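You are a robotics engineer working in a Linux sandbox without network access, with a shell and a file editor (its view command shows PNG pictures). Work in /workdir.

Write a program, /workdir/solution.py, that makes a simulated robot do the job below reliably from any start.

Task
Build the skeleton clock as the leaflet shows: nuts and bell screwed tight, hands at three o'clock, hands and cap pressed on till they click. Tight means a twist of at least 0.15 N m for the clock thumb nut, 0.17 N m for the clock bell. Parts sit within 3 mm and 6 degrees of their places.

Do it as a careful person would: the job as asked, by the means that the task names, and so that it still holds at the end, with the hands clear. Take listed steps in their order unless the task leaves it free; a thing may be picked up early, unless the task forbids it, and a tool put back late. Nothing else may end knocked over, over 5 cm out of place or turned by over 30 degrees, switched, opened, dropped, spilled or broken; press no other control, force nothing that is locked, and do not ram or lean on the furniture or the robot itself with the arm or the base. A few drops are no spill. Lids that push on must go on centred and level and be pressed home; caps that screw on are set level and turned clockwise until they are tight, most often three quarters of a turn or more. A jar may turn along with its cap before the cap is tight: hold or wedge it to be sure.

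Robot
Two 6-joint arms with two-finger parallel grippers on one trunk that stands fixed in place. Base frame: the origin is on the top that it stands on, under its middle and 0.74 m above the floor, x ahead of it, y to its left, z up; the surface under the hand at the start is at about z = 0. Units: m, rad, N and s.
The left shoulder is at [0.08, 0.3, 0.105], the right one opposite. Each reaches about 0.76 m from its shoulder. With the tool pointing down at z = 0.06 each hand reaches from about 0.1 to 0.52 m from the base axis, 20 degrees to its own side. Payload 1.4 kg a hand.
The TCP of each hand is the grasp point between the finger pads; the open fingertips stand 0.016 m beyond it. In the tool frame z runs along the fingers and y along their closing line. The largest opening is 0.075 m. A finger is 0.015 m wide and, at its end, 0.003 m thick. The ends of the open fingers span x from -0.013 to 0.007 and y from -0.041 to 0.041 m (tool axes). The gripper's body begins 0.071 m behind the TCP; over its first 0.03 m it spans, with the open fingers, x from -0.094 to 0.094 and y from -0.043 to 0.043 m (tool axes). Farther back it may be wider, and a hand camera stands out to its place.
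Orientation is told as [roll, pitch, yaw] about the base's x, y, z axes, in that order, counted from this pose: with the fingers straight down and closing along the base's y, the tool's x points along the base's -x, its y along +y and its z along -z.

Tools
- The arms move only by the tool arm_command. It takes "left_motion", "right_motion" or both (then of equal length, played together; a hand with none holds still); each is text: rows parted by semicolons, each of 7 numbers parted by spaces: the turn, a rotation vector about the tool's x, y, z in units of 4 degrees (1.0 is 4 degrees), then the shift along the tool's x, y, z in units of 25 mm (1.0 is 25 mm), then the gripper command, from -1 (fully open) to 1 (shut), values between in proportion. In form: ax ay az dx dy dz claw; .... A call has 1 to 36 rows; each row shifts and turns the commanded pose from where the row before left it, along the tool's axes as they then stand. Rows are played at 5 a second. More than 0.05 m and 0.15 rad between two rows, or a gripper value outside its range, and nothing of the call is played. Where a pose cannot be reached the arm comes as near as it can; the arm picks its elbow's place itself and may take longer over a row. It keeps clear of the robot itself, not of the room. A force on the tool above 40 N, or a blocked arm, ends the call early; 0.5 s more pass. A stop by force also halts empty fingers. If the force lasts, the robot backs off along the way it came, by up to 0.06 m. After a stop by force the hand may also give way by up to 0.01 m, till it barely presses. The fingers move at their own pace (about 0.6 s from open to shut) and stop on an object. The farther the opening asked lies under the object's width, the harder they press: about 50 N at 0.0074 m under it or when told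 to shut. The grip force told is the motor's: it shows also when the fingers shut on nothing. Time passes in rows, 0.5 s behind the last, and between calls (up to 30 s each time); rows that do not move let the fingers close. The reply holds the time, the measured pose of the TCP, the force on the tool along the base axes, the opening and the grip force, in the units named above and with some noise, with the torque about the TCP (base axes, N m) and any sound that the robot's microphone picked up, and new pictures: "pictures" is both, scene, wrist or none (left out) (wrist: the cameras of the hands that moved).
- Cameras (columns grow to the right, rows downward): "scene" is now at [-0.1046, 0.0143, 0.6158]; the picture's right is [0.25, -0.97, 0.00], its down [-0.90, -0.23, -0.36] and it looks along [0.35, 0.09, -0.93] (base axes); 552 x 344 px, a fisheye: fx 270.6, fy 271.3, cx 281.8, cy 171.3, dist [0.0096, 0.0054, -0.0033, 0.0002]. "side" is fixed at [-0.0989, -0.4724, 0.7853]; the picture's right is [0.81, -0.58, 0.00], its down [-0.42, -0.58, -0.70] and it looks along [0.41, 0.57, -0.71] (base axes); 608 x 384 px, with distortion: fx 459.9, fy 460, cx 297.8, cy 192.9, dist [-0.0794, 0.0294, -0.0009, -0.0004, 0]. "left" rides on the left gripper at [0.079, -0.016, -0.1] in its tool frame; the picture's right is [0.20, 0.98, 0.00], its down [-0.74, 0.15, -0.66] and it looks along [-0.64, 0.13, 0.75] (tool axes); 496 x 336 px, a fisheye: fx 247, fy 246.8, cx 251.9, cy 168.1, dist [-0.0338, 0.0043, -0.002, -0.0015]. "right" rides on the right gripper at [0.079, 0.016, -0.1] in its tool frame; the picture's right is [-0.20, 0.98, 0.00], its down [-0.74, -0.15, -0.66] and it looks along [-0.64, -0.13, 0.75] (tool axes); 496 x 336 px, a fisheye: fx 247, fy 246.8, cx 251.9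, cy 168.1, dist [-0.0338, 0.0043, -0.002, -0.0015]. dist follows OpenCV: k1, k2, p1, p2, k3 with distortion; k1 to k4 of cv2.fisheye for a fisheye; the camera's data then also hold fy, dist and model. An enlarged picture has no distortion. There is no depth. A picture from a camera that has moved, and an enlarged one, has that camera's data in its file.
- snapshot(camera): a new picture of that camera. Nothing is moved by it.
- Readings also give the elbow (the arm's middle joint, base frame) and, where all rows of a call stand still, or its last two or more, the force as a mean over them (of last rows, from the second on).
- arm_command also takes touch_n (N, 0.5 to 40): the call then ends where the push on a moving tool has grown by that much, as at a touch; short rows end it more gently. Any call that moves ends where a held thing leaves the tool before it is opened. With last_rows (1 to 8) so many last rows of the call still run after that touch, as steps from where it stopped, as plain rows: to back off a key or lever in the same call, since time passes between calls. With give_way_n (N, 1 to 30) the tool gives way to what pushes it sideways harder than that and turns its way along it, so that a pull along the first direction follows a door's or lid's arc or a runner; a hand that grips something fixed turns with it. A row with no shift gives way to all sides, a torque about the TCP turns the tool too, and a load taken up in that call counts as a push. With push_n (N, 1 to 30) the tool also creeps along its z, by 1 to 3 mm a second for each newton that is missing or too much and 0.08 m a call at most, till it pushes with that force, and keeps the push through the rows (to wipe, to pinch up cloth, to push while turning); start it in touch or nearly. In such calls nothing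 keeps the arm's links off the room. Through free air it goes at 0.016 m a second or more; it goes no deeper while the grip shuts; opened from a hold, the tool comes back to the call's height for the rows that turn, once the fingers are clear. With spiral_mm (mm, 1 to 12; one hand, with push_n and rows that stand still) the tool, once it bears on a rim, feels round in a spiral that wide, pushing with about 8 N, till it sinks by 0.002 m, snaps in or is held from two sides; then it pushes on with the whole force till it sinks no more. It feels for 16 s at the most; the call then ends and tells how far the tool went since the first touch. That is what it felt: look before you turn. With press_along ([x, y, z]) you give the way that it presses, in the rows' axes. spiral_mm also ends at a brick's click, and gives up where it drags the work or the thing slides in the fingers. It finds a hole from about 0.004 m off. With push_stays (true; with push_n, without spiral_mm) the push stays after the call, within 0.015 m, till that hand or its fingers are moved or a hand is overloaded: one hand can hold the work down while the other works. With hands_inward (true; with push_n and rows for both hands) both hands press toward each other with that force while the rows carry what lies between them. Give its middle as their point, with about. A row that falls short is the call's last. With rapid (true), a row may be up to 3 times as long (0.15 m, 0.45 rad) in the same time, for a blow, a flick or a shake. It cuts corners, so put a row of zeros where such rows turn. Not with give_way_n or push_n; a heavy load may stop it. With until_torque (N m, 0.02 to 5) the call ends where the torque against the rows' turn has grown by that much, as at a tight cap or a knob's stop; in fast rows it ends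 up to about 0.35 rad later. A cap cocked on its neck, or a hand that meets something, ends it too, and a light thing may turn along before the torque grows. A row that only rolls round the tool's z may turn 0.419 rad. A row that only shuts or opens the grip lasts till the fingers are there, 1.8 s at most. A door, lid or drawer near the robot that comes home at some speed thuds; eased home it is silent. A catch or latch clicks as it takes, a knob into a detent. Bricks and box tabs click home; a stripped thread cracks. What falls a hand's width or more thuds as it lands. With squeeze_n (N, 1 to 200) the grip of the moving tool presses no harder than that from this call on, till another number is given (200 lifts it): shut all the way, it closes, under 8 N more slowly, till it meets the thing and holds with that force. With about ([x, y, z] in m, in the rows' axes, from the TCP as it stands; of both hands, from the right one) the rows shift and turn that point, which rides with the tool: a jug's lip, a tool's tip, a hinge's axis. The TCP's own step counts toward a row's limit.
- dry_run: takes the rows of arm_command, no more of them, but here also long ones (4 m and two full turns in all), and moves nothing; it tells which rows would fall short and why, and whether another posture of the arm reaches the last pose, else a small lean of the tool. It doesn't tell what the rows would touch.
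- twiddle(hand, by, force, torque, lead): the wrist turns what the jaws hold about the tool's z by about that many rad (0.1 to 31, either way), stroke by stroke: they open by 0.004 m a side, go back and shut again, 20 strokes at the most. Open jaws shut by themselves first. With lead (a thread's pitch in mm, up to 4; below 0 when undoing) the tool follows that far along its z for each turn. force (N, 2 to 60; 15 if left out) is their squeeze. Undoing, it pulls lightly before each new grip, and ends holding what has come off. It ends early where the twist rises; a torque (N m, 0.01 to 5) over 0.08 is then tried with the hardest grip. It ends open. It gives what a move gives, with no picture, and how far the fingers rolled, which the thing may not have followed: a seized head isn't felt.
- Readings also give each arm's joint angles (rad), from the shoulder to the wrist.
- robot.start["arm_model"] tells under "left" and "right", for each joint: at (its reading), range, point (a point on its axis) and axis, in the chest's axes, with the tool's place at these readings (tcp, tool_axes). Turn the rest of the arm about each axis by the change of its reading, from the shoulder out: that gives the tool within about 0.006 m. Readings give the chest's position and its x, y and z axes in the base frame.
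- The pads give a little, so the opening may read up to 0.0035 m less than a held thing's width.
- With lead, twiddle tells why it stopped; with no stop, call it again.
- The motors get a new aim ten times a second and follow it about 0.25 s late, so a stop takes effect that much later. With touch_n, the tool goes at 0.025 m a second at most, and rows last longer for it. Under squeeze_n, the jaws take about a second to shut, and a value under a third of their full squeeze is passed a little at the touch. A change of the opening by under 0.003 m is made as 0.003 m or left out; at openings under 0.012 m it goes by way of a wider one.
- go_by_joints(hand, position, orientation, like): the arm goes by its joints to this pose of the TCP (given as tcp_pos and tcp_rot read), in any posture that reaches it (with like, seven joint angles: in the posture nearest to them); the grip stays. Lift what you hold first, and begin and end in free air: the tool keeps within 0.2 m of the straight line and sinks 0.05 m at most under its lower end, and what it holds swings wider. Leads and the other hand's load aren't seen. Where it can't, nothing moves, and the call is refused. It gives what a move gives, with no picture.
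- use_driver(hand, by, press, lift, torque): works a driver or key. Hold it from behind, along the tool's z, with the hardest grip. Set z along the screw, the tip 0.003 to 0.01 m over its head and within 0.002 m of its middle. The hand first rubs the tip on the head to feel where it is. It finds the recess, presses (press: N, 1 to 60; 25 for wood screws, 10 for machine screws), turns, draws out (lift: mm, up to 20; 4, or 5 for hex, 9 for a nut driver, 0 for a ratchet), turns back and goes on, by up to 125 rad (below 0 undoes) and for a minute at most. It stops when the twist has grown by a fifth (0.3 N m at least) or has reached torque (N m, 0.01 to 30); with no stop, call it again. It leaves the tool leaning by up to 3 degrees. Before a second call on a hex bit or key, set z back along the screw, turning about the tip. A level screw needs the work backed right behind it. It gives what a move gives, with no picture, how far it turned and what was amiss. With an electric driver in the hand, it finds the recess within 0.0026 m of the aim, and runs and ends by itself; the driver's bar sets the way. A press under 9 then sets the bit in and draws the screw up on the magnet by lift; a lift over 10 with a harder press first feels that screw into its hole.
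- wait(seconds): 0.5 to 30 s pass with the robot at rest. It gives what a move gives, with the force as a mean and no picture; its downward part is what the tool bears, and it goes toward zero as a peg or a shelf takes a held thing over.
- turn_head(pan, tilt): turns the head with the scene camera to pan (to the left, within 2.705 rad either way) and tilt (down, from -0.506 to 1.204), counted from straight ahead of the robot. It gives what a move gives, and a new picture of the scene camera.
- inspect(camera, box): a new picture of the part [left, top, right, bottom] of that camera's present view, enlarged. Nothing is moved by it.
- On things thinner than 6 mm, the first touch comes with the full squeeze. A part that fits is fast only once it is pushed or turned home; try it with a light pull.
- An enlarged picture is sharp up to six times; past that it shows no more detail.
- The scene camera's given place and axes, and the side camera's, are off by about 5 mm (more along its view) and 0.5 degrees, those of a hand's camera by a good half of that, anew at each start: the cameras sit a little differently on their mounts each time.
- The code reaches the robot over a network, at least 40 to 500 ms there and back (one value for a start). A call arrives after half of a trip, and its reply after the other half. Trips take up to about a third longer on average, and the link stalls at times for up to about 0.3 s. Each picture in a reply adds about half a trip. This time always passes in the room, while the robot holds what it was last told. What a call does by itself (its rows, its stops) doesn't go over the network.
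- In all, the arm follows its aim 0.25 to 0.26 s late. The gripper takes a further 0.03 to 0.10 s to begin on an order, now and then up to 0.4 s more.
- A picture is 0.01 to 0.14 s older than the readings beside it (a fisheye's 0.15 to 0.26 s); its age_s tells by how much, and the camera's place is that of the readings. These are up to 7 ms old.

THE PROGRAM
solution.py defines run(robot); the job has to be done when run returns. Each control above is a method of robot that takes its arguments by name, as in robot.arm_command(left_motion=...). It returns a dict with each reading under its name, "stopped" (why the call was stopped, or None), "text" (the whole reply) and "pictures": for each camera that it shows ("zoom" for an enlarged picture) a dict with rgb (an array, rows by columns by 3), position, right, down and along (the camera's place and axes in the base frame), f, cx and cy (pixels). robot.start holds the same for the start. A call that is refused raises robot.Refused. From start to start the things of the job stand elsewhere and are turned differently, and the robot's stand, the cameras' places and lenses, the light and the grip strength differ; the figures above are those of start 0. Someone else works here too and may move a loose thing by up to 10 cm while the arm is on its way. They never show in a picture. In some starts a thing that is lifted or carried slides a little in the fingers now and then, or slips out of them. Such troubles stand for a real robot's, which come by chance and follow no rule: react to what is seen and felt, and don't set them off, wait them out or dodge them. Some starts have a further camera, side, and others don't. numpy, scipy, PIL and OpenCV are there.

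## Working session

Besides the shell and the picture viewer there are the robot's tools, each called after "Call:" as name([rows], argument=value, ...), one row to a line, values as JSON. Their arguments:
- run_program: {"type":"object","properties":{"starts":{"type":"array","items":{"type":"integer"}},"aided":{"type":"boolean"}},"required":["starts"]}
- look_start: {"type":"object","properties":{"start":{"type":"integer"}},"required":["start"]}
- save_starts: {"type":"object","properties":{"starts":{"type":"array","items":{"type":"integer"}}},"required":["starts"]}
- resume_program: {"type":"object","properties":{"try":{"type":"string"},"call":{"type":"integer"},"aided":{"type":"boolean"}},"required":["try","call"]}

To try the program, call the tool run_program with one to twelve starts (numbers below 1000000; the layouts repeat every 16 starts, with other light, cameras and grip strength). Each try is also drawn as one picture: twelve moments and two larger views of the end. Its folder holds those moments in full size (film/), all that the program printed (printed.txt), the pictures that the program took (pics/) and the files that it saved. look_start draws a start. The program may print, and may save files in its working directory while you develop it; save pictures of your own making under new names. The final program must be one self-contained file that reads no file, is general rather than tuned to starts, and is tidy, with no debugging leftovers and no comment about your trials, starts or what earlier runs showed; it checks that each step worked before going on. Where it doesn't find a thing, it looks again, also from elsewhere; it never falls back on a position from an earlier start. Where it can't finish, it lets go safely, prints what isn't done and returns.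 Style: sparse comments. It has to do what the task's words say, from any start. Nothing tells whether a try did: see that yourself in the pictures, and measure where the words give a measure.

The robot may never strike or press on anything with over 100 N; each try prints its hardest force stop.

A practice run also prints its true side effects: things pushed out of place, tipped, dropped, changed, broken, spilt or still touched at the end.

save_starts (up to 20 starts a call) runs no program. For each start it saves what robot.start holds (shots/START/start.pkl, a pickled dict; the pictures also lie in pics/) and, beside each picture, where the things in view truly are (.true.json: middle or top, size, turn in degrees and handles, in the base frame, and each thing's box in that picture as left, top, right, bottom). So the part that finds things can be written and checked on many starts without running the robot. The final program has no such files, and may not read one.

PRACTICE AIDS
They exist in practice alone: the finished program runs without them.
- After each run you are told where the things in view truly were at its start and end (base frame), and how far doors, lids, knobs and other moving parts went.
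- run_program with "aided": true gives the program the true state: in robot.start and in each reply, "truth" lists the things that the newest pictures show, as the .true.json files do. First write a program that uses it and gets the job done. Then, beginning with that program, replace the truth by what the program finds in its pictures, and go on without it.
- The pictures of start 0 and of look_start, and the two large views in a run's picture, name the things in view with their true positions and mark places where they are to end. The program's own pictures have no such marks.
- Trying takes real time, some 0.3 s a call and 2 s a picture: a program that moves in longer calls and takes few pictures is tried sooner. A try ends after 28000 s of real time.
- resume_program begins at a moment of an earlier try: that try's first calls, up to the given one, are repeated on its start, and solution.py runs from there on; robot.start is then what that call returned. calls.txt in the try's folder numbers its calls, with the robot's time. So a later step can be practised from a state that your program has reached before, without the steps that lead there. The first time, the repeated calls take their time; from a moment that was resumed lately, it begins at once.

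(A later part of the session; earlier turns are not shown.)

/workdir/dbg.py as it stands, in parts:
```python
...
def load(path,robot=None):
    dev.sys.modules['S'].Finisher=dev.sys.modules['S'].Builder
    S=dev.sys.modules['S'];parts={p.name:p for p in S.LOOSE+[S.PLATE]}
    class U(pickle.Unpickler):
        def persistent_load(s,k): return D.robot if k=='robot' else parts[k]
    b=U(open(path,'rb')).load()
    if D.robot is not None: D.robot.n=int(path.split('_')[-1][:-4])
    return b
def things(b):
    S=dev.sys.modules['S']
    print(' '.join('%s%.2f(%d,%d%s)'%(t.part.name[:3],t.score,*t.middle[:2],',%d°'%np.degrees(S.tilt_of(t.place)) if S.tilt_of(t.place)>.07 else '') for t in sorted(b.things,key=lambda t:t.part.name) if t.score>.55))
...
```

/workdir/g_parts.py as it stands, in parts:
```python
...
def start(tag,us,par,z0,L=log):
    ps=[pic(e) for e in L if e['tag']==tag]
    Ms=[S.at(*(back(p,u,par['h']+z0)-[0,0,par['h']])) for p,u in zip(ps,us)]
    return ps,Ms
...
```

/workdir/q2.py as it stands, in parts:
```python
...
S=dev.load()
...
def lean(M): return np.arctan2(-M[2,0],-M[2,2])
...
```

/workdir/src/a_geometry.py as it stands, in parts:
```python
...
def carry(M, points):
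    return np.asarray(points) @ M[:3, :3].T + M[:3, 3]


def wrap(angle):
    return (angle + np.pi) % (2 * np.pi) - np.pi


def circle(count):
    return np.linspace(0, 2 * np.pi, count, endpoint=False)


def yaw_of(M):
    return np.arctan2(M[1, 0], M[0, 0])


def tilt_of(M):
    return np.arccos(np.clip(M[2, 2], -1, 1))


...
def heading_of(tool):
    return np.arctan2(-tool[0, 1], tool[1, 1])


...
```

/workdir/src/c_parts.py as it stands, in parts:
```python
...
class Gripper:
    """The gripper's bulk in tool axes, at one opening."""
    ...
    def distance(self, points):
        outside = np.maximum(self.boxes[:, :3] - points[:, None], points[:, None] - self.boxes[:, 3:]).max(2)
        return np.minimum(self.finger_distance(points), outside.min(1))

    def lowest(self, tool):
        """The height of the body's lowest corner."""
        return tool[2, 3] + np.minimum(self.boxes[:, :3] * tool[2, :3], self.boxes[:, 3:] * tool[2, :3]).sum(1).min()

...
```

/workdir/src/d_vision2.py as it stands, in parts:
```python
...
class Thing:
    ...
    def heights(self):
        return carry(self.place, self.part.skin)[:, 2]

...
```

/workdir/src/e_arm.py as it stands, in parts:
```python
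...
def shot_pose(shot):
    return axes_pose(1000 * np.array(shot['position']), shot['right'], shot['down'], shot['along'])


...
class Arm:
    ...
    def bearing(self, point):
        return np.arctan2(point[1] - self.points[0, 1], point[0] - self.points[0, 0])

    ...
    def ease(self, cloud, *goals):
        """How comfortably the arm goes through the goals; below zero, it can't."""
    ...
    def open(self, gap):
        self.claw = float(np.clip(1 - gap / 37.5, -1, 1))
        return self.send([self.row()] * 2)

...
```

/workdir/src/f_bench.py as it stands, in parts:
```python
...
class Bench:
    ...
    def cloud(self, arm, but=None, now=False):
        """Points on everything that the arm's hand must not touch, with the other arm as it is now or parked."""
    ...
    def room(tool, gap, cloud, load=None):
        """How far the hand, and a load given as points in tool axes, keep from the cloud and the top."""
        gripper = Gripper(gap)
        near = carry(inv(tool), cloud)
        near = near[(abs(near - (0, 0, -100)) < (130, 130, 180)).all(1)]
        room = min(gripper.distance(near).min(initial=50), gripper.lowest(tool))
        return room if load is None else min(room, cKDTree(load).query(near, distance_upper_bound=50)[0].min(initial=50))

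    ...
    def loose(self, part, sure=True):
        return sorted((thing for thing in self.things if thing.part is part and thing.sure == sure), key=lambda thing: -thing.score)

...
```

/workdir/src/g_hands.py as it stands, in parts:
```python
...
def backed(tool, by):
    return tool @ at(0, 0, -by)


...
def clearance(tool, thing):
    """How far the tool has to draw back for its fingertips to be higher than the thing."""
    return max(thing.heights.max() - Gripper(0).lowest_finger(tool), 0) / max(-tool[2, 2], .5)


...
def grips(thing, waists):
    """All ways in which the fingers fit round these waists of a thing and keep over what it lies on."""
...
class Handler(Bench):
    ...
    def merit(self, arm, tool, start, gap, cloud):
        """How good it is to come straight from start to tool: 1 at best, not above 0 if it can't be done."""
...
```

```bash
cd /workdir; sed -n '/checkpoint 16/,$p' runs/041_start48/out.txt | grep -v "_base\|_hold\|miss" | uniq | cut -c1-150 | grep -v "_locate" | head -90
```

```text
== checkpoint 16 1908 t=3925 cpu=301
plan hour hand [221. -93.   6.] 0.87 tilt 0 merit 0.4
pick left hour hand [221. -93.   6.] tilt 0 waist 0 lean -0.20 merit 0.84
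   1918_examine hour h 0.84/0 [-1.3 19.5 1.2 -1.0 -1.4 -0.3] tilt2
Trying again: the hour hand lies otherwise than it seemed.
plan hour hand [220. -96.   9.] 0.84 tilt 2 merit 0.14
   bare [115.   5.   0.] 1027 0.0
pick right hour hand [220. -96.   9.] tilt 2 waist 0 lean 0.10 merit 0.97
   1932 shut tip [220.0 -93.5 7.5] lag [5.9 -0.5 -1.9] F [0.7 3.9 4.2] M [-0.07 0.03 0.02] gap 14.7 
put [115.   5.   0.] tilt 0 lean 0.12 merit 0.88
   1939 set down tip [114.2 9.2 11.0] lag [0.0 -0.0 -0.0] F [-0.7 -6.7 -1.1] M [0.04 0.00 0.00] gap 14.7 stopped in row 3 (right hand): the force
   TRUE 1940 rt hour hand [103  -2   5] tilt 0 yaw -133.0
plan hour hand [112.   8.  12.] 1.0 tilt 0 merit 0.72
pick left hour hand [112.   8.  12.] tilt 0 waist 0 lean 0.10 merit 0.97
   1952_examine hour h 0.79/0 [1.5 2.5 -0.9 0.4 -0.6 -0.4] tilt1
Trying again: the hour hand lies otherwise than it seemed.
plan hour hand [97.  4.  7.] 0.79 tilt 1 merit 0.6
pick left hour hand [97.  4.  7.] tilt 1 waist 0 lean -0.05 merit 0.71
   1965 shut tip [94.8 7.1 5.9] lag [5.3 4.5 -0.2] F [-0.5 1.6 2.7] M [0.04 -0.04 0.05] gap 13.9 
   1982 entered 8.4 tip [281.0 127.9 109.1] lag [0.5 3.8 -0.9] F [-0.7 0.8 3.0] M [0.06 -0.01 -0.02] gap 13.8 
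   1983 lowered -0.1 tip [280.2 129.4 87.3] lag [3.1 2.6 -1.0] F [4.0 -1.5 3.3] M [0.06 0.09 -0.05] gap 13.8 
   TRUE 1985 rt hour hand [297 119  90] tilt 0 yaw -78.0
   1988_seated hour h 0.74/208 [-0.1 -0.1 0.5 -0.4 -0.7 9.8] tilt1
plan hour hand [282. 129.  89.] 1.0 tilt 1 merit 0.7
pick left hour hand [282. 129.  89.] tilt 1 waist 0 lean 0.10 merit 0.80
   2002 shut tip [282.8 131.2 88.1] lag [4.4 0.6 0.2] F [-1.7 0.3 1.3] M [0.04 0.04 0.01] gap 14.7 
   2015 entered 10.1 tip [283.1 129.8 107.1] lag [3.9 -0.4 -2.4] F [1.3 -2.1 1.1] M [0.04 -0.06 0.07] gap 14.7 
   2016 lowered 1.2 tip [281.3 129.2 88.5] lag [0.0 0.0 0.0] F [5.1 -2.5 3.0] M [-0.05 -0.01 0.00] gap 14.7 stopped in row 6 (left hand): the force 
   2020_seated hour h 0.77/208 [-0.1 -0.2 0.4 -0.2 0.5 0.9] tilt0
   2030 pressed 10 None tip [282.8 129.4 93.0] lag [-1.2 -0.4 0.3] F [-0.1 -0.3 12.1] M [0.06 0.12 0.03] gap 7.5 
   2031 pressed 15 None tip [282.9 129.8 92.5] lag [-1.5 -0.8 -0.2] F [1.3 -1.4 16.1] M [0.08 0.23 0.03] gap 7.5 
   EVENT 2032 snap  [295. 123. 111.]
   2032 pressed 20 snap tip [283.1 129.4 91.5] lag [-1.2 -0.6 -1.1] F [0.2 -0.7 20.2] M [0.14 0.17 -0.01] gap 7.7 
   2038_seated hour h 0.75/197 [0.4 0.6 0.1 -0.3 -0.1 1.8] tilt0
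== checkpoint 17 2038 t=4145 cpu=331
plan minute hand [ 315. -167.    2.] 0.9 tilt 0 merit 0.0
   bare [130.   5.   0.] 2054 0.0
pick right minute hand [ 315. -167.    2.] tilt 0 waist 0 lean 0.10 merit 0.99
   2054 shut tip [317.9 -165.8 4.1] lag [-0.4 4.8 -1.1] F [-4.4 -2.1 -0.2] M [-0.08 0.04 -0.05] gap 14.7 
put [130.   5.   0.] tilt 0 lean 0.09 merit 0.91
   2060 set down tip [133.0 1.6 7.7] lag [0.0 0.0 0.0] F [-0.8 -4.0 -1.0] M [0.04 0.04 0.04] gap 14.7 stopped in row 2 (right hand): the force
plan minute hand [132.   1.  11.] 1.0 tilt 0 merit 0.81
pick left minute hand [132.   1.  11.] tilt 0 waist 0 lean 0.10 merit 0.99
   2073_examine minute 0.82/0 [1.5 -2.0 -0.6 -1.3 -0.1 0.2] tilt1
Trying again: the minute hand lies otherwise than it seemed.
plan minute hand [116.  -2.   7.] 0.82 tilt 1 merit 0.68
pick left minute hand [116.  -2.   7.] tilt 1 waist 0 lean 0.10 merit 0.93
   2085 shut tip [115.4 1.8 5.5] lag [-4.8 -8.6 -8.3] F [-0.7 0.9 2.5] M [0.01 0.02 0.04] gap 13.9 
   2098 entered 8.6 tip [282.1 130.7 108.2] lag [-2.8 -6.6 -9.8] F [1.8 -2.2 2.5] M [0.09 0.01 0.07] gap 13.9 
   2099 lowered 0.4 tip [281.7 129.4 97.3] lag [-2.9 -6.3 -9.5] F [1.2 0.8 1.9] M [0.01 0.06 -0.08] gap 13.9 
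   EVENT 2100 snap  [294. 123. 113.]
   2104_seated minute 0.73/128 [0.6 0.5 -1.7 -0.8 -0.6 9.2] tilt1
plan minute hand [281. 128.  98.] 1.0 tilt 1 merit 0.8
pick left minute hand [281. 128.  98.] tilt 1 waist 0 lean 0.10 merit 0.95
   2116 shut tip [283.3 129.0 94.5] lag [-6.2 -0.7 -8.9] F [-2.0 1.3 -0.6] M [0.01 -0.06 0.01] gap 14.7 
   EVENT 2117 pop  [295. 122. 143.]
   2129 entered 9.1 tip [283.0 129.1 106.5] lag [-7.2 -0.4 -9.5] F [1.1 -1.4 2.6] M [0.06 0.02 0.03] gap 14.7 
   2130 lowered 0.3 tip [282.8 129.2 96.0] lag [-7.6 -0.2 -9.0] F [4.5 -3.6 3.7] M [0.07 0.05 -0.02] gap 14.7 
   EVENT 2131 snap  [294. 123. 112.]
   2135_seated minute 0.76/150 [0.2 -0.4 -1.8 -0.7 0.9 -0.5] tilt1
== checkpoint 18 2135 t=4302 cpu=352
plan cap [ 123. -255.   10.] 0.9 tilt 1 merit 0.0
   2140_examine cap 0.88/0 [-2.3 2.1 1.8 0.7 -2.2 -135.1] tilt1
Trying again: there is no way to take the cap.
plan cap [ 121. -252.   12.] 0.88 tilt 1 merit 0.0
   bare [100.   5.   0.] 613 0.0
pick right cap [ 121. -252.   12.] tilt 1 waist 0 lean -0.60 merit 0.13
   2156 shut tip [118.7 -250.0 9.1] lag [1.5 -2.6 -1.6] F [-1.3 -1.7 1.0] M [0.06 0.04 0.01] gap 12.6 
put [100.   5.   1.] tilt 0 lean -0.60 merit 0.73
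   2163 set down tip [95.5 6.7 11.1] lag [0.0 0.0 -0.0] F [-1.3 -1.7 -2.2] M [0.09 0.04 -0.09] gap 12.5 stopped in row 3 (right hand): the force
plan cap [98.  5. 14.] 1.0 tilt 0 merit 0.67
pick left cap [98.  5. 14.] tilt 0 waist 0 lean 0.10 merit 0.86
   2180_examine cap 0.82/0 [-0.3 3.0 -0.8 -0.0 -2.3 165.5] tilt2
Trying again: the cap lies otherwise than it seemed.
plan cap [83.  2. 10.] 0.82 tilt 2 merit 0.58
pick left cap [83.  2. 10.] tilt 2 waist 0 lean -0.20 merit 0.90
   2196 shut tip [80.2 4.2 5.8] lag [0.5 -12.3 -12.4] F [1.6 -3.1 0.1] M [0.00 -0.11 -0.06] gap 12.6 
   2213 entered 8.5 tip [281.2 128.9 106.5] lag [5.1 -7.9 -11.2] F [-1.1 -0.6 2.3] M [0.10 0.01 0.08] gap 12.6 
   2213 lowered 1.6 tip [281.2 128.9 106.5] lag [5.1 -7.9 -11.2] F [-1.1 -0.6 2.3] M [0.10 0.01 0.08] gap 12.6 
   EVENT 2215 snap  [292. 130. 115.]
   2218_seated cap 0.96/121 [-0.4 -0.2 0.9 1.4 0.1 -0.0] tilt2
== checkpoint 19 2218 t=4444 cpu=376
BUILT
```

```bash
cd /workdir; cat > q5.py <<'E'
from q2 import *
for ck,part in ('041_start57/ck_09_471',S.PLATE),('041_start51/ck_06_370',S.PILLAR):
    b=dbg.load('runs/'+ck+'.pkl');dbg.things(b)
    for th in b.loose(part):
        print(part.name,th.middle,np.degrees(S.tilt_of(th.place)),th.heights.min(),np.degrees(S.yaw_of(th.place)))
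        if part is S.PILLAR and S.tilt_of(th.place)<.2: continue
        arm=b.left;cloud=b.cloud(arm,th);G=S.grips(th,part.waists);print(len(G))
        for g in G[:60]:
            tool=th.place@g.grasp;start=S.backed(tool,S.clearance(tool,th)+12);gap=g.waist.width+12
            near=S.carry(S.inv(tool),cloud);d=S.Gripper(gap).distance(near)
            print(part.waists.index(g.waist),'l%.2f h%.2f m%.2f e%.2f room %.0f %.0f low %.0f'%(lean(tool),S.wrap(S.heading_of(tool)-arm.bearing(tool[:3,3])),b.merit(arm,tool,start,gap,cloud),arm.ease(cloud,tool,start),b.room(tool,gap,cloud),b.room(start,gap,cloud),S.Gripper(gap).lowest(tool)),cloud[d.argmin()].round(),end=' | ') if abs(lean(tool))<.6 else 0
        print()
E
python q5.py
```

```text
bel0.86(507,415) cap0.87(120,-227) dia0.89(468,-196) fro0.91(407,-48) hou0.85(204,-139) min0.90(219,-201) thu0.83(268,-17) thu0.82(90,-105) thu0.76(193,-31) thu0.75(143,34)
front plate [407.11 -48.33   8.94] 0.0 10.435179233120945 3.8403179263533054
24
0 l0.10 h2.43 m-1.00 e-1.00 room 28 31 low 84 [400.  66.  69.] | 0 l0.25 h2.43 m-1.00 e-1.00 room 47 50 low 80 [399.  72.  82.] | 0 l-0.05 h2.42 m-1.00 e-1.00 room 15 18 low 80 [403.  67.  69.] | 0 l0.40 h2.43 m-1.00 e-1.00 room 35 42 low 62 [ 465. -192.   19.] | 0 l-0.20 h2.42 m-1.00 e-1.00 room 4 8 low 65 [400.  66.  69.] | 0 l0.55 h2.43 m-1.00 e-1.00 room 18 28 low 43 [ 463. -187.   19.] | 0 l-0.35 h2.42 m-1.00 e-1.00 room -8 -7 low 49 [400.  66.  69.] | 0 l-0.48 h2.42 m-1.00 e-1.00 room -17 -14 low 34 [401.  77.  82.] | 0 l0.10 h-0.72 m-1.00 e-1.00 room 13 29 low 84 [399.  72.  82.] | 0 l0.25 h-0.72 m-1.00 e0.92 room -1 13 low 80 [399.  72.  82.] | 0 l-0.05 h-0.72 m-1.00 e-1.00 room 31 47 low 80 [399.  72.  82.] | 0 l0.40 h-0.72 m-1.00 e1.00 room -15 -1 low 62 [397.  73.  82.] | 0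 l-0.20 h-0.71 m-1.00 e-1.00 room 41 37 low 65 [ 348. -245.  295.] | 0 l0.55 h-0.73 m-1.00 e1.00 room -25 -12 low 43 [399.  72.  82.] | 0 l-0.35 h-0.71 m-1.00 e-1.00 room 31 32 low 49 [ 423. -181.   10.] | 0 l-0.48 h-0.71 m-1.00 e-1.00 room 18 26 low 34 [ 453. -173.   10.] | 
bel0.72(604,386) cap0.93(140,-219) dia0.90(428,-265,8°) fro0.94(344,-55) hou0.89(201,-86) min0.85(324,-163) pil0.74(344,264,89°) pil0.87(441,246) pil0.79(345,343) thu0.91(115,-162) thu0.90(220,-35) thu0.90(228,-201) thu0.79(59,76)
pillar [441.97 246.5   20.48] 0.35403025328554505 -1.574643525512732 0.0005050481737536862
pillar [345.53 343.12  31.11] 0.2297937842008777 9.073104086254487 0.0002295486715044649
pillar [344.56 264.55   7.45] 89.70487971140611 -1.621243792958337 -0.598681696867898
60
0 l0.10 h1.75 m0.93 e1.00 room 14 14 low 80 [299. 125.  82.] | 0 l0.25 h1.76 m0.93 e1.00 room 7 14 low 76 [380. 177.  82.] | 0 l-0.05 h1.74 m0.93 e1.00 room 19 25 low 77 [346. 334.  53.] | 0 l0.40 h1.77 m-1.00 e0.70 room -8 14 low 57 [339. 120.  67.] | 0 l-0.20 h1.74 m0.93 e1.00 room 6 27 low 61 [355. 343.  53.] | 0 l0.55 h1.77 m-1.00 e0.25 room -22 0 low 37 [347. 117.  67.] | 0 l-0.35 h1.73 m-1.00 e1.00 room -5 11 low 44 [346. 352.  53.] | 0 l-0.48 h1.72 m-1.00 e1.00 room -14 6 low 29 [343. 352.  53.] | 0 l0.10 h1.76 m0.93 e1.00 room 7 7 low 66 [296. 127. 110.] | 0 l-0.05 h1.75 m0.93 e1.00 room 22 25 low 62 [343. 334.  53.] | 0 l-0.20 h1.74 m-1.00 e1.00 room -1 29 low 48 [352. 337.  53.] | 0 l0.10 h-1.40 m-1.00 e0.76 room -9 11 low 66 [385. 179.  70.] | 0 l-0.05 h-1.39 m-1.00 e0.69 room -11 -6 low 62 [384. 181.  52.] | 0 l-0.20 h-1.39 m-1.00 e0.57 room -13 -9 low 48 [384. 177.  76.] | 0 l0.10 h-1.40 m-1.00 e1.00 room -12 17 low 80 [379. 179.  76.] | 0 l0.25 h-1.41 m0.51 e1.00 room 3 29 low 76 [382. 182.  82.]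 | 0 l-0.05 h-1.39 m-1.00 e1.00 room -8 -4 low 77 [379. 179.  61.] | 0 l0.40 h-1.42 m0.94 e1.00 room 14 29 low 57 [346. 352.  53.] | 0 l-0.20 h-1.38 m-1.00 e1.00 room -13 -11 low 61 [382. 176.  82.] | 0 l0.55 h-1.42 m0.57 e1.00 room 3 34 low 37 [346. 352.  53.] | 0 l-0.35 h-1.38 m-1.00 e1.00 room -14 -11 low 44 [380. 177.  76.] | 0 l-0.48 h-1.37 m-1.00 e0.49 room -14 -14 low 29 [362. 146.  55.] | 0 l-0.60 h-1.37 m-1.00 e-0.19 room -20 -14 low 14 [344. 116.  67.] | 0 l0.10 h-1.40 m0.94 e1.00 room 10 26 low 66 [379. 179.  82.] | 0 l-0.05 h-1.39 m0.59 e1.00 room 3 15 low 62 [379. 179.  82.] | 0 l-0.20 h-1.38 m-1.00 e1.00 room -9 -1 low 48 [298. 155.  45.] | 0 l0.10 h1.75 m0.63 e0.67 room 9 31 low 66 [385. 179.  82.] | 0 l-0.05 h1.74 m0.73 e0.78 room 18 34 low 62 [385. 179.  82.] | 0 l-0.20 h1.73 m-1.00 e0.84 room -1 29 low 48 [340. 336.  53.] | 1 l0.10 h1.62 m0.94 e1.00 room 8 27 low 77 [338. 338.  53.] | 1 l0.25 h1.63 m0.93 e1.00 room 5 25 low 74 [379. 179.  76.] | 1 l-0.05 h1.62 m0.94 e1.00 room 6 16 low 73 [355. 343.  53.] | 1 l0.40 h1.63 m0.82 e1.00 room 4 14 low 56 [364. 149.  55.] | 1 l-0.20 h1.61 m0.94 e1.00 room 6 8 low 58 [355. 343.  53.] | 1 l0.55 h1.64 m-1.00 e0.70 room -9 -2 low 37 [362. 148.  55.] | 1 l-0.35 h1.61 m0.94 e1.00 room 5 6 low 42 [346. 352.  53.] | 1 l-0.48 h1.61 m-1.00 e1.00 room -0 6 low 28 [346. 352.  53.] | 1 l0.10 h-1.52 m0.94 e1.00 room 11 36 low 77 [382. 182.  82.] | 1 l0.25 h-1.53 m0.94 e1.00 room 25 32 low 74 [382. 182.  82.] | 1 l-0.05 h-1.52 m-1.00 e1.00 room 1 18 low 73 [382. 182.  82.] | 1 l0.40 h-1.53 m0.94 e1.00 room 21 23 low 56 [346. 334.  53.] | 1 l-0.20 h-1.51 m-1.00 e1.00 room -11 -7 low 58 [382. 182.  76.] | 1 l0.55 h-1.54 m0.64 e0.68 room 12 14 low 37 [346. 334.  53.] | 1 l-0.35 h-1.51 m-1.00 e1.00 room -14 -8 low 42 [379. 179.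  61.] | 1 l-0.48 h-1.51 m-1.00 e0.38 room -14 -12 low 28 [380. 181.  52.] | 1 l-0.60 h-1.50 m-1.00 e-0.42 room -14 -14 low 13 [373. 205.  21.] | 
```

```bash
cd /workdir; python - <<'E'
import dev,pickle,numpy as np,cv2,json,glob
S=dev.load()
ims=[]
for s in (0,3,5,9):
    st=pickle.load(open(f'shots/{s}/start.pkl','rb'))
    if 'side' not in st['pictures']: continue
    class R: start=st
    p=st['pictures']['side'];C=S.shot_pose(p)
    for side in('left','right'):
        a=S.Arm(R,side);k=8
        def px(P):
            q=S.carry(S.inv(C)@a.reading,P);return cv2.projectPoints(q.reshape(-1,1,3),np.zeros(3),np.zeros(3),np.array([[p['f'],0,p['cx']],[0,p.get('fy',p['f']),p['cy']],[0,0,1.]]),np.array(p['dist']))[0][:,0]
        c=px(np.array([[20,0,-70.]]))[0].astype(int);h=55 if side=='left' else 75;k=500/(2*h)
        im=np.pad(p['rgb'],((100,100),(100,100),(0,0)))[c[1]-h+100:c[1]+h+100,c[0]-h+100:c[0]+h+100]
        im=cv2.resize((255*(im/255.)**.55).astype(np.uint8),(500,500),interpolation=cv2.INTER_CUBIC)
        for P in (a.mount[:3,3],(0,0,16),(0,37,16),(0,-37,16)):
            u=(px(np.array([P],float))[0]-c+h+.5)*k;cv2.circle(im,tuple(u.astype(int)),3,(0,255,0),-1)
        ims.append(im)
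print(len(ims));ims=(ims+[ims[0]*0]*6)[:6]
cv2.imwrite('v/a.png',np.vstack([np.hstack(ims[:3]),np.hstack(ims[3:])])[...,::-1])
E
```

```text
8
```

View /workdir/v/a.png

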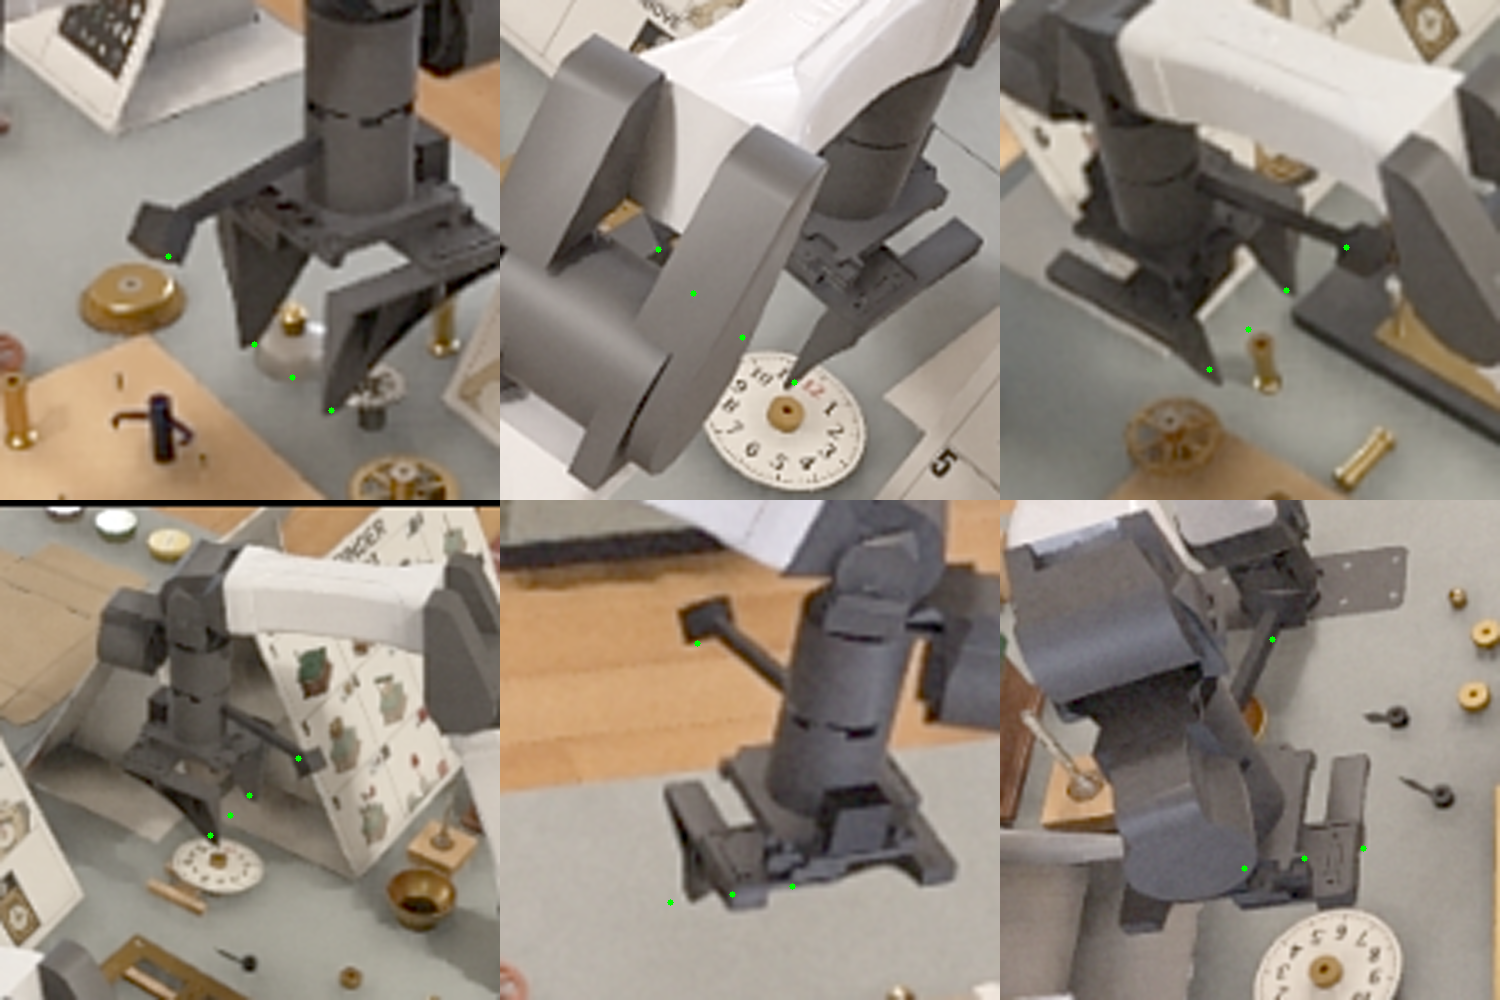

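```bash
cd /workdir; sed -n '/checkpoint 06/,$p' runs/041_start51/out.txt | uniq | cut -c1-150 | head -24; grep -h "miss" runs/041_start5[137]/out.txt | wc -l;  grep -h "entered" runs/041_*/out.txt | awk '{print $3}' | sort -n | tr '\n' ' '; echo; grep -h "lowered" runs/041_*/out.txt | awk '{print $3}' | sort -n | tr '\n' ' '; echo;  sed -n '/checkpoint 00/,/checkpoint 01/p' runs/041_start57/out.txt | grep -v "_base\|_hold\|miss" | cut -c1-150 | head -24
```

```text
== checkpoint 06 370 t=632 cpu=134
plan pillar [345. 265.   7.] 0.74 tilt 90 merit 0.0
   bare [145.  20.   0.] 709 0.996
   bare [115.  20.   0.] 709 0.994
   bare [145.  50.   0.] 709 0.975
   bare [100. -10.   0.] 709 0.992
   bare [175.   5.   0.] 709 0.78
   bare [130. -10.   0.] 709 0.959
   bare [175.  35.   0.] 709 0.986
   bare [115.  50.   0.] 709 0.983
   0392_examine pillar 0.78/0 [0.3 -0.5 0.6 0.2 0.7 -180.0] tilt90
Trying again: there is no way to take the pillar.
plan pillar [345. 264.   7.] 0.78 tilt 90 merit 0.0
   bare [145.  20.   0.] 709 0.992
   bare [115.  20.   0.] 709 0.996
   bare [145.  50.   0.] 709 0.952
   bare [100. -10.   0.] 709 0.989
   bare [175.   5.   0.] 709 0.773
   bare [130. -10.   0.] 709 0.961
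   bare [175.  35.   0.] 709 0.99
   bare [115.  50.   0.] 709 0.98
   0414_examine pillar 0.76/0 [0.1 -0.0 -0.5 0.3 -0.3 0.0] tilt90
Trying again: there is no way to take the pillar.
plan pillar [345. 264.   7.] 0.76 tilt 90 merit 0.0
240
0.7 3.2 4.1 4.3 4.4 4.6 5.0 5.0 5.0 5.1 5.2 5.4 5.8 6.1 6.6 6.7 7.0 7.0 7.0 7.1 7.1 7.4 7.4 7.7 7.7 7.8 7.9 8.0 8.1 8.1 8.1 8.2 8.2 8.3 8.3 8.3 8.4 8.4 8.4 8.4 8.5 8.5 8.5 8.5 8.5 8.5 8.6 8.6 8.6 8.7 8.7 9.0 9.0 9.0 9.1 9.1 9.1 9.2 9.2 9.4 10.1 10.3 10.3 10.5 10.6 10.6 12.3 
-1.1 -0.9 -0.8 -0.6 -0.4 -0.3 -0.2 -0.1 -0.1 0.0 0.1 0.2 0.2 0.3 0.4 0.4 0.5 0.5 0.6 0.6 0.6 0.7 0.7 0.7 0.7 0.7 0.7 0.8 0.8 0.9 1.0 1.0 1.0 1.1 1.1 1.2 1.2 1.2 1.4 1.5 1.5 1.5 1.5 1.6 1.6 1.6 1.6 1.6 1.7 1.7 1.8 1.8 1.8 2.0 3.5 15.5 
== checkpoint 00 160 t=326 cpu=118
plan barrel [207. 484.  16.] 1.03 tilt 12 merit 0.87
pick left barrel [207. 484.  16.] tilt 12 waist 0 lean 0.10 merit 0.97
   TRUE 162 pring barrel [110 448   8] tilt 0 yaw 177.0
   0163_locate barrel 0.10/311 [-20.6 -13.6 -4.1 -0.9 -1.5 0.0] tilt10
   0171_examine barrel 0.98/0 [0.9 0.8 -0.0 -0.3 1.0 -179.9] tilt0
   0171_examine barrel 0.98/0 [0.9 0.8 -0.0 -0.3 1.0 -179.9] tilt0
   0171_examine barrel 0.98/0 [0.9 0.8 -0.0 -0.3 1.0 -179.9] tilt0
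Trying again: the barrel is not where it was.
plan barrel [132. 446.   8.] 0.98 tilt 0 merit 0.84
pick left barrel [132. 446.   8.] tilt 0 waist 0 lean 0.10 merit 0.97
   0175_locate barrel 0.81/311 [-0.6 -1.0 -0.0 0.0 -0.2 -0.0] tilt0
   0177_locate barrel 0.85/311 [0.5 -0.3 -0.4 -0.0 0.1 -0.0] tilt0
   0182_locate barrel 0.89/301 [0.3 -0.3 0.2 -0.0 0.1 -0.0] tilt0
   184 shut tip [131.1 448.2 4.7] lag [-1.8 -0.6 -0.7] F [0.4 -1.5 -0.4] M [0.12 0.13 0.07] gap 50.9 
   198 entered 8.4 tip [273.1 128.6 38.8] lag [0.4 2.4 0.4] F [-0.5 -0.6 1.3] M [0.12 0.05 0.04] gap 50.9 
   199 lowered 1.5 tip [272.0 128.9 29.7] lag [0.0 0.0 0.0] F [2.4 -2.3 5.6] M [-0.01 0.06 -0.02] gap 50.9 stopped in row 5 (left hand): the force 
   TRUE 200 pring barrel [252 130  33] tilt 0 yaw 27.0
   0203_seated barrel 0.87/311 [-0.3 0.4 0.3 -0.2 0.1 -0.0] tilt0
== checkpoint 01 203 t=399 cpu=125
```

```bash
cd /workdir; wc -l src/*.py
```

```text
  102 src/a_geometry.py
  126 src/b_shapes.py
  213 src/c_parts.py
  183 src/d_vision.py
  111 src/d_vision2.py
  289 src/e_arm.py
  279 src/f_bench.py
  295 src/g_hands.py
  256 src/h_build.py
 1854 total
```

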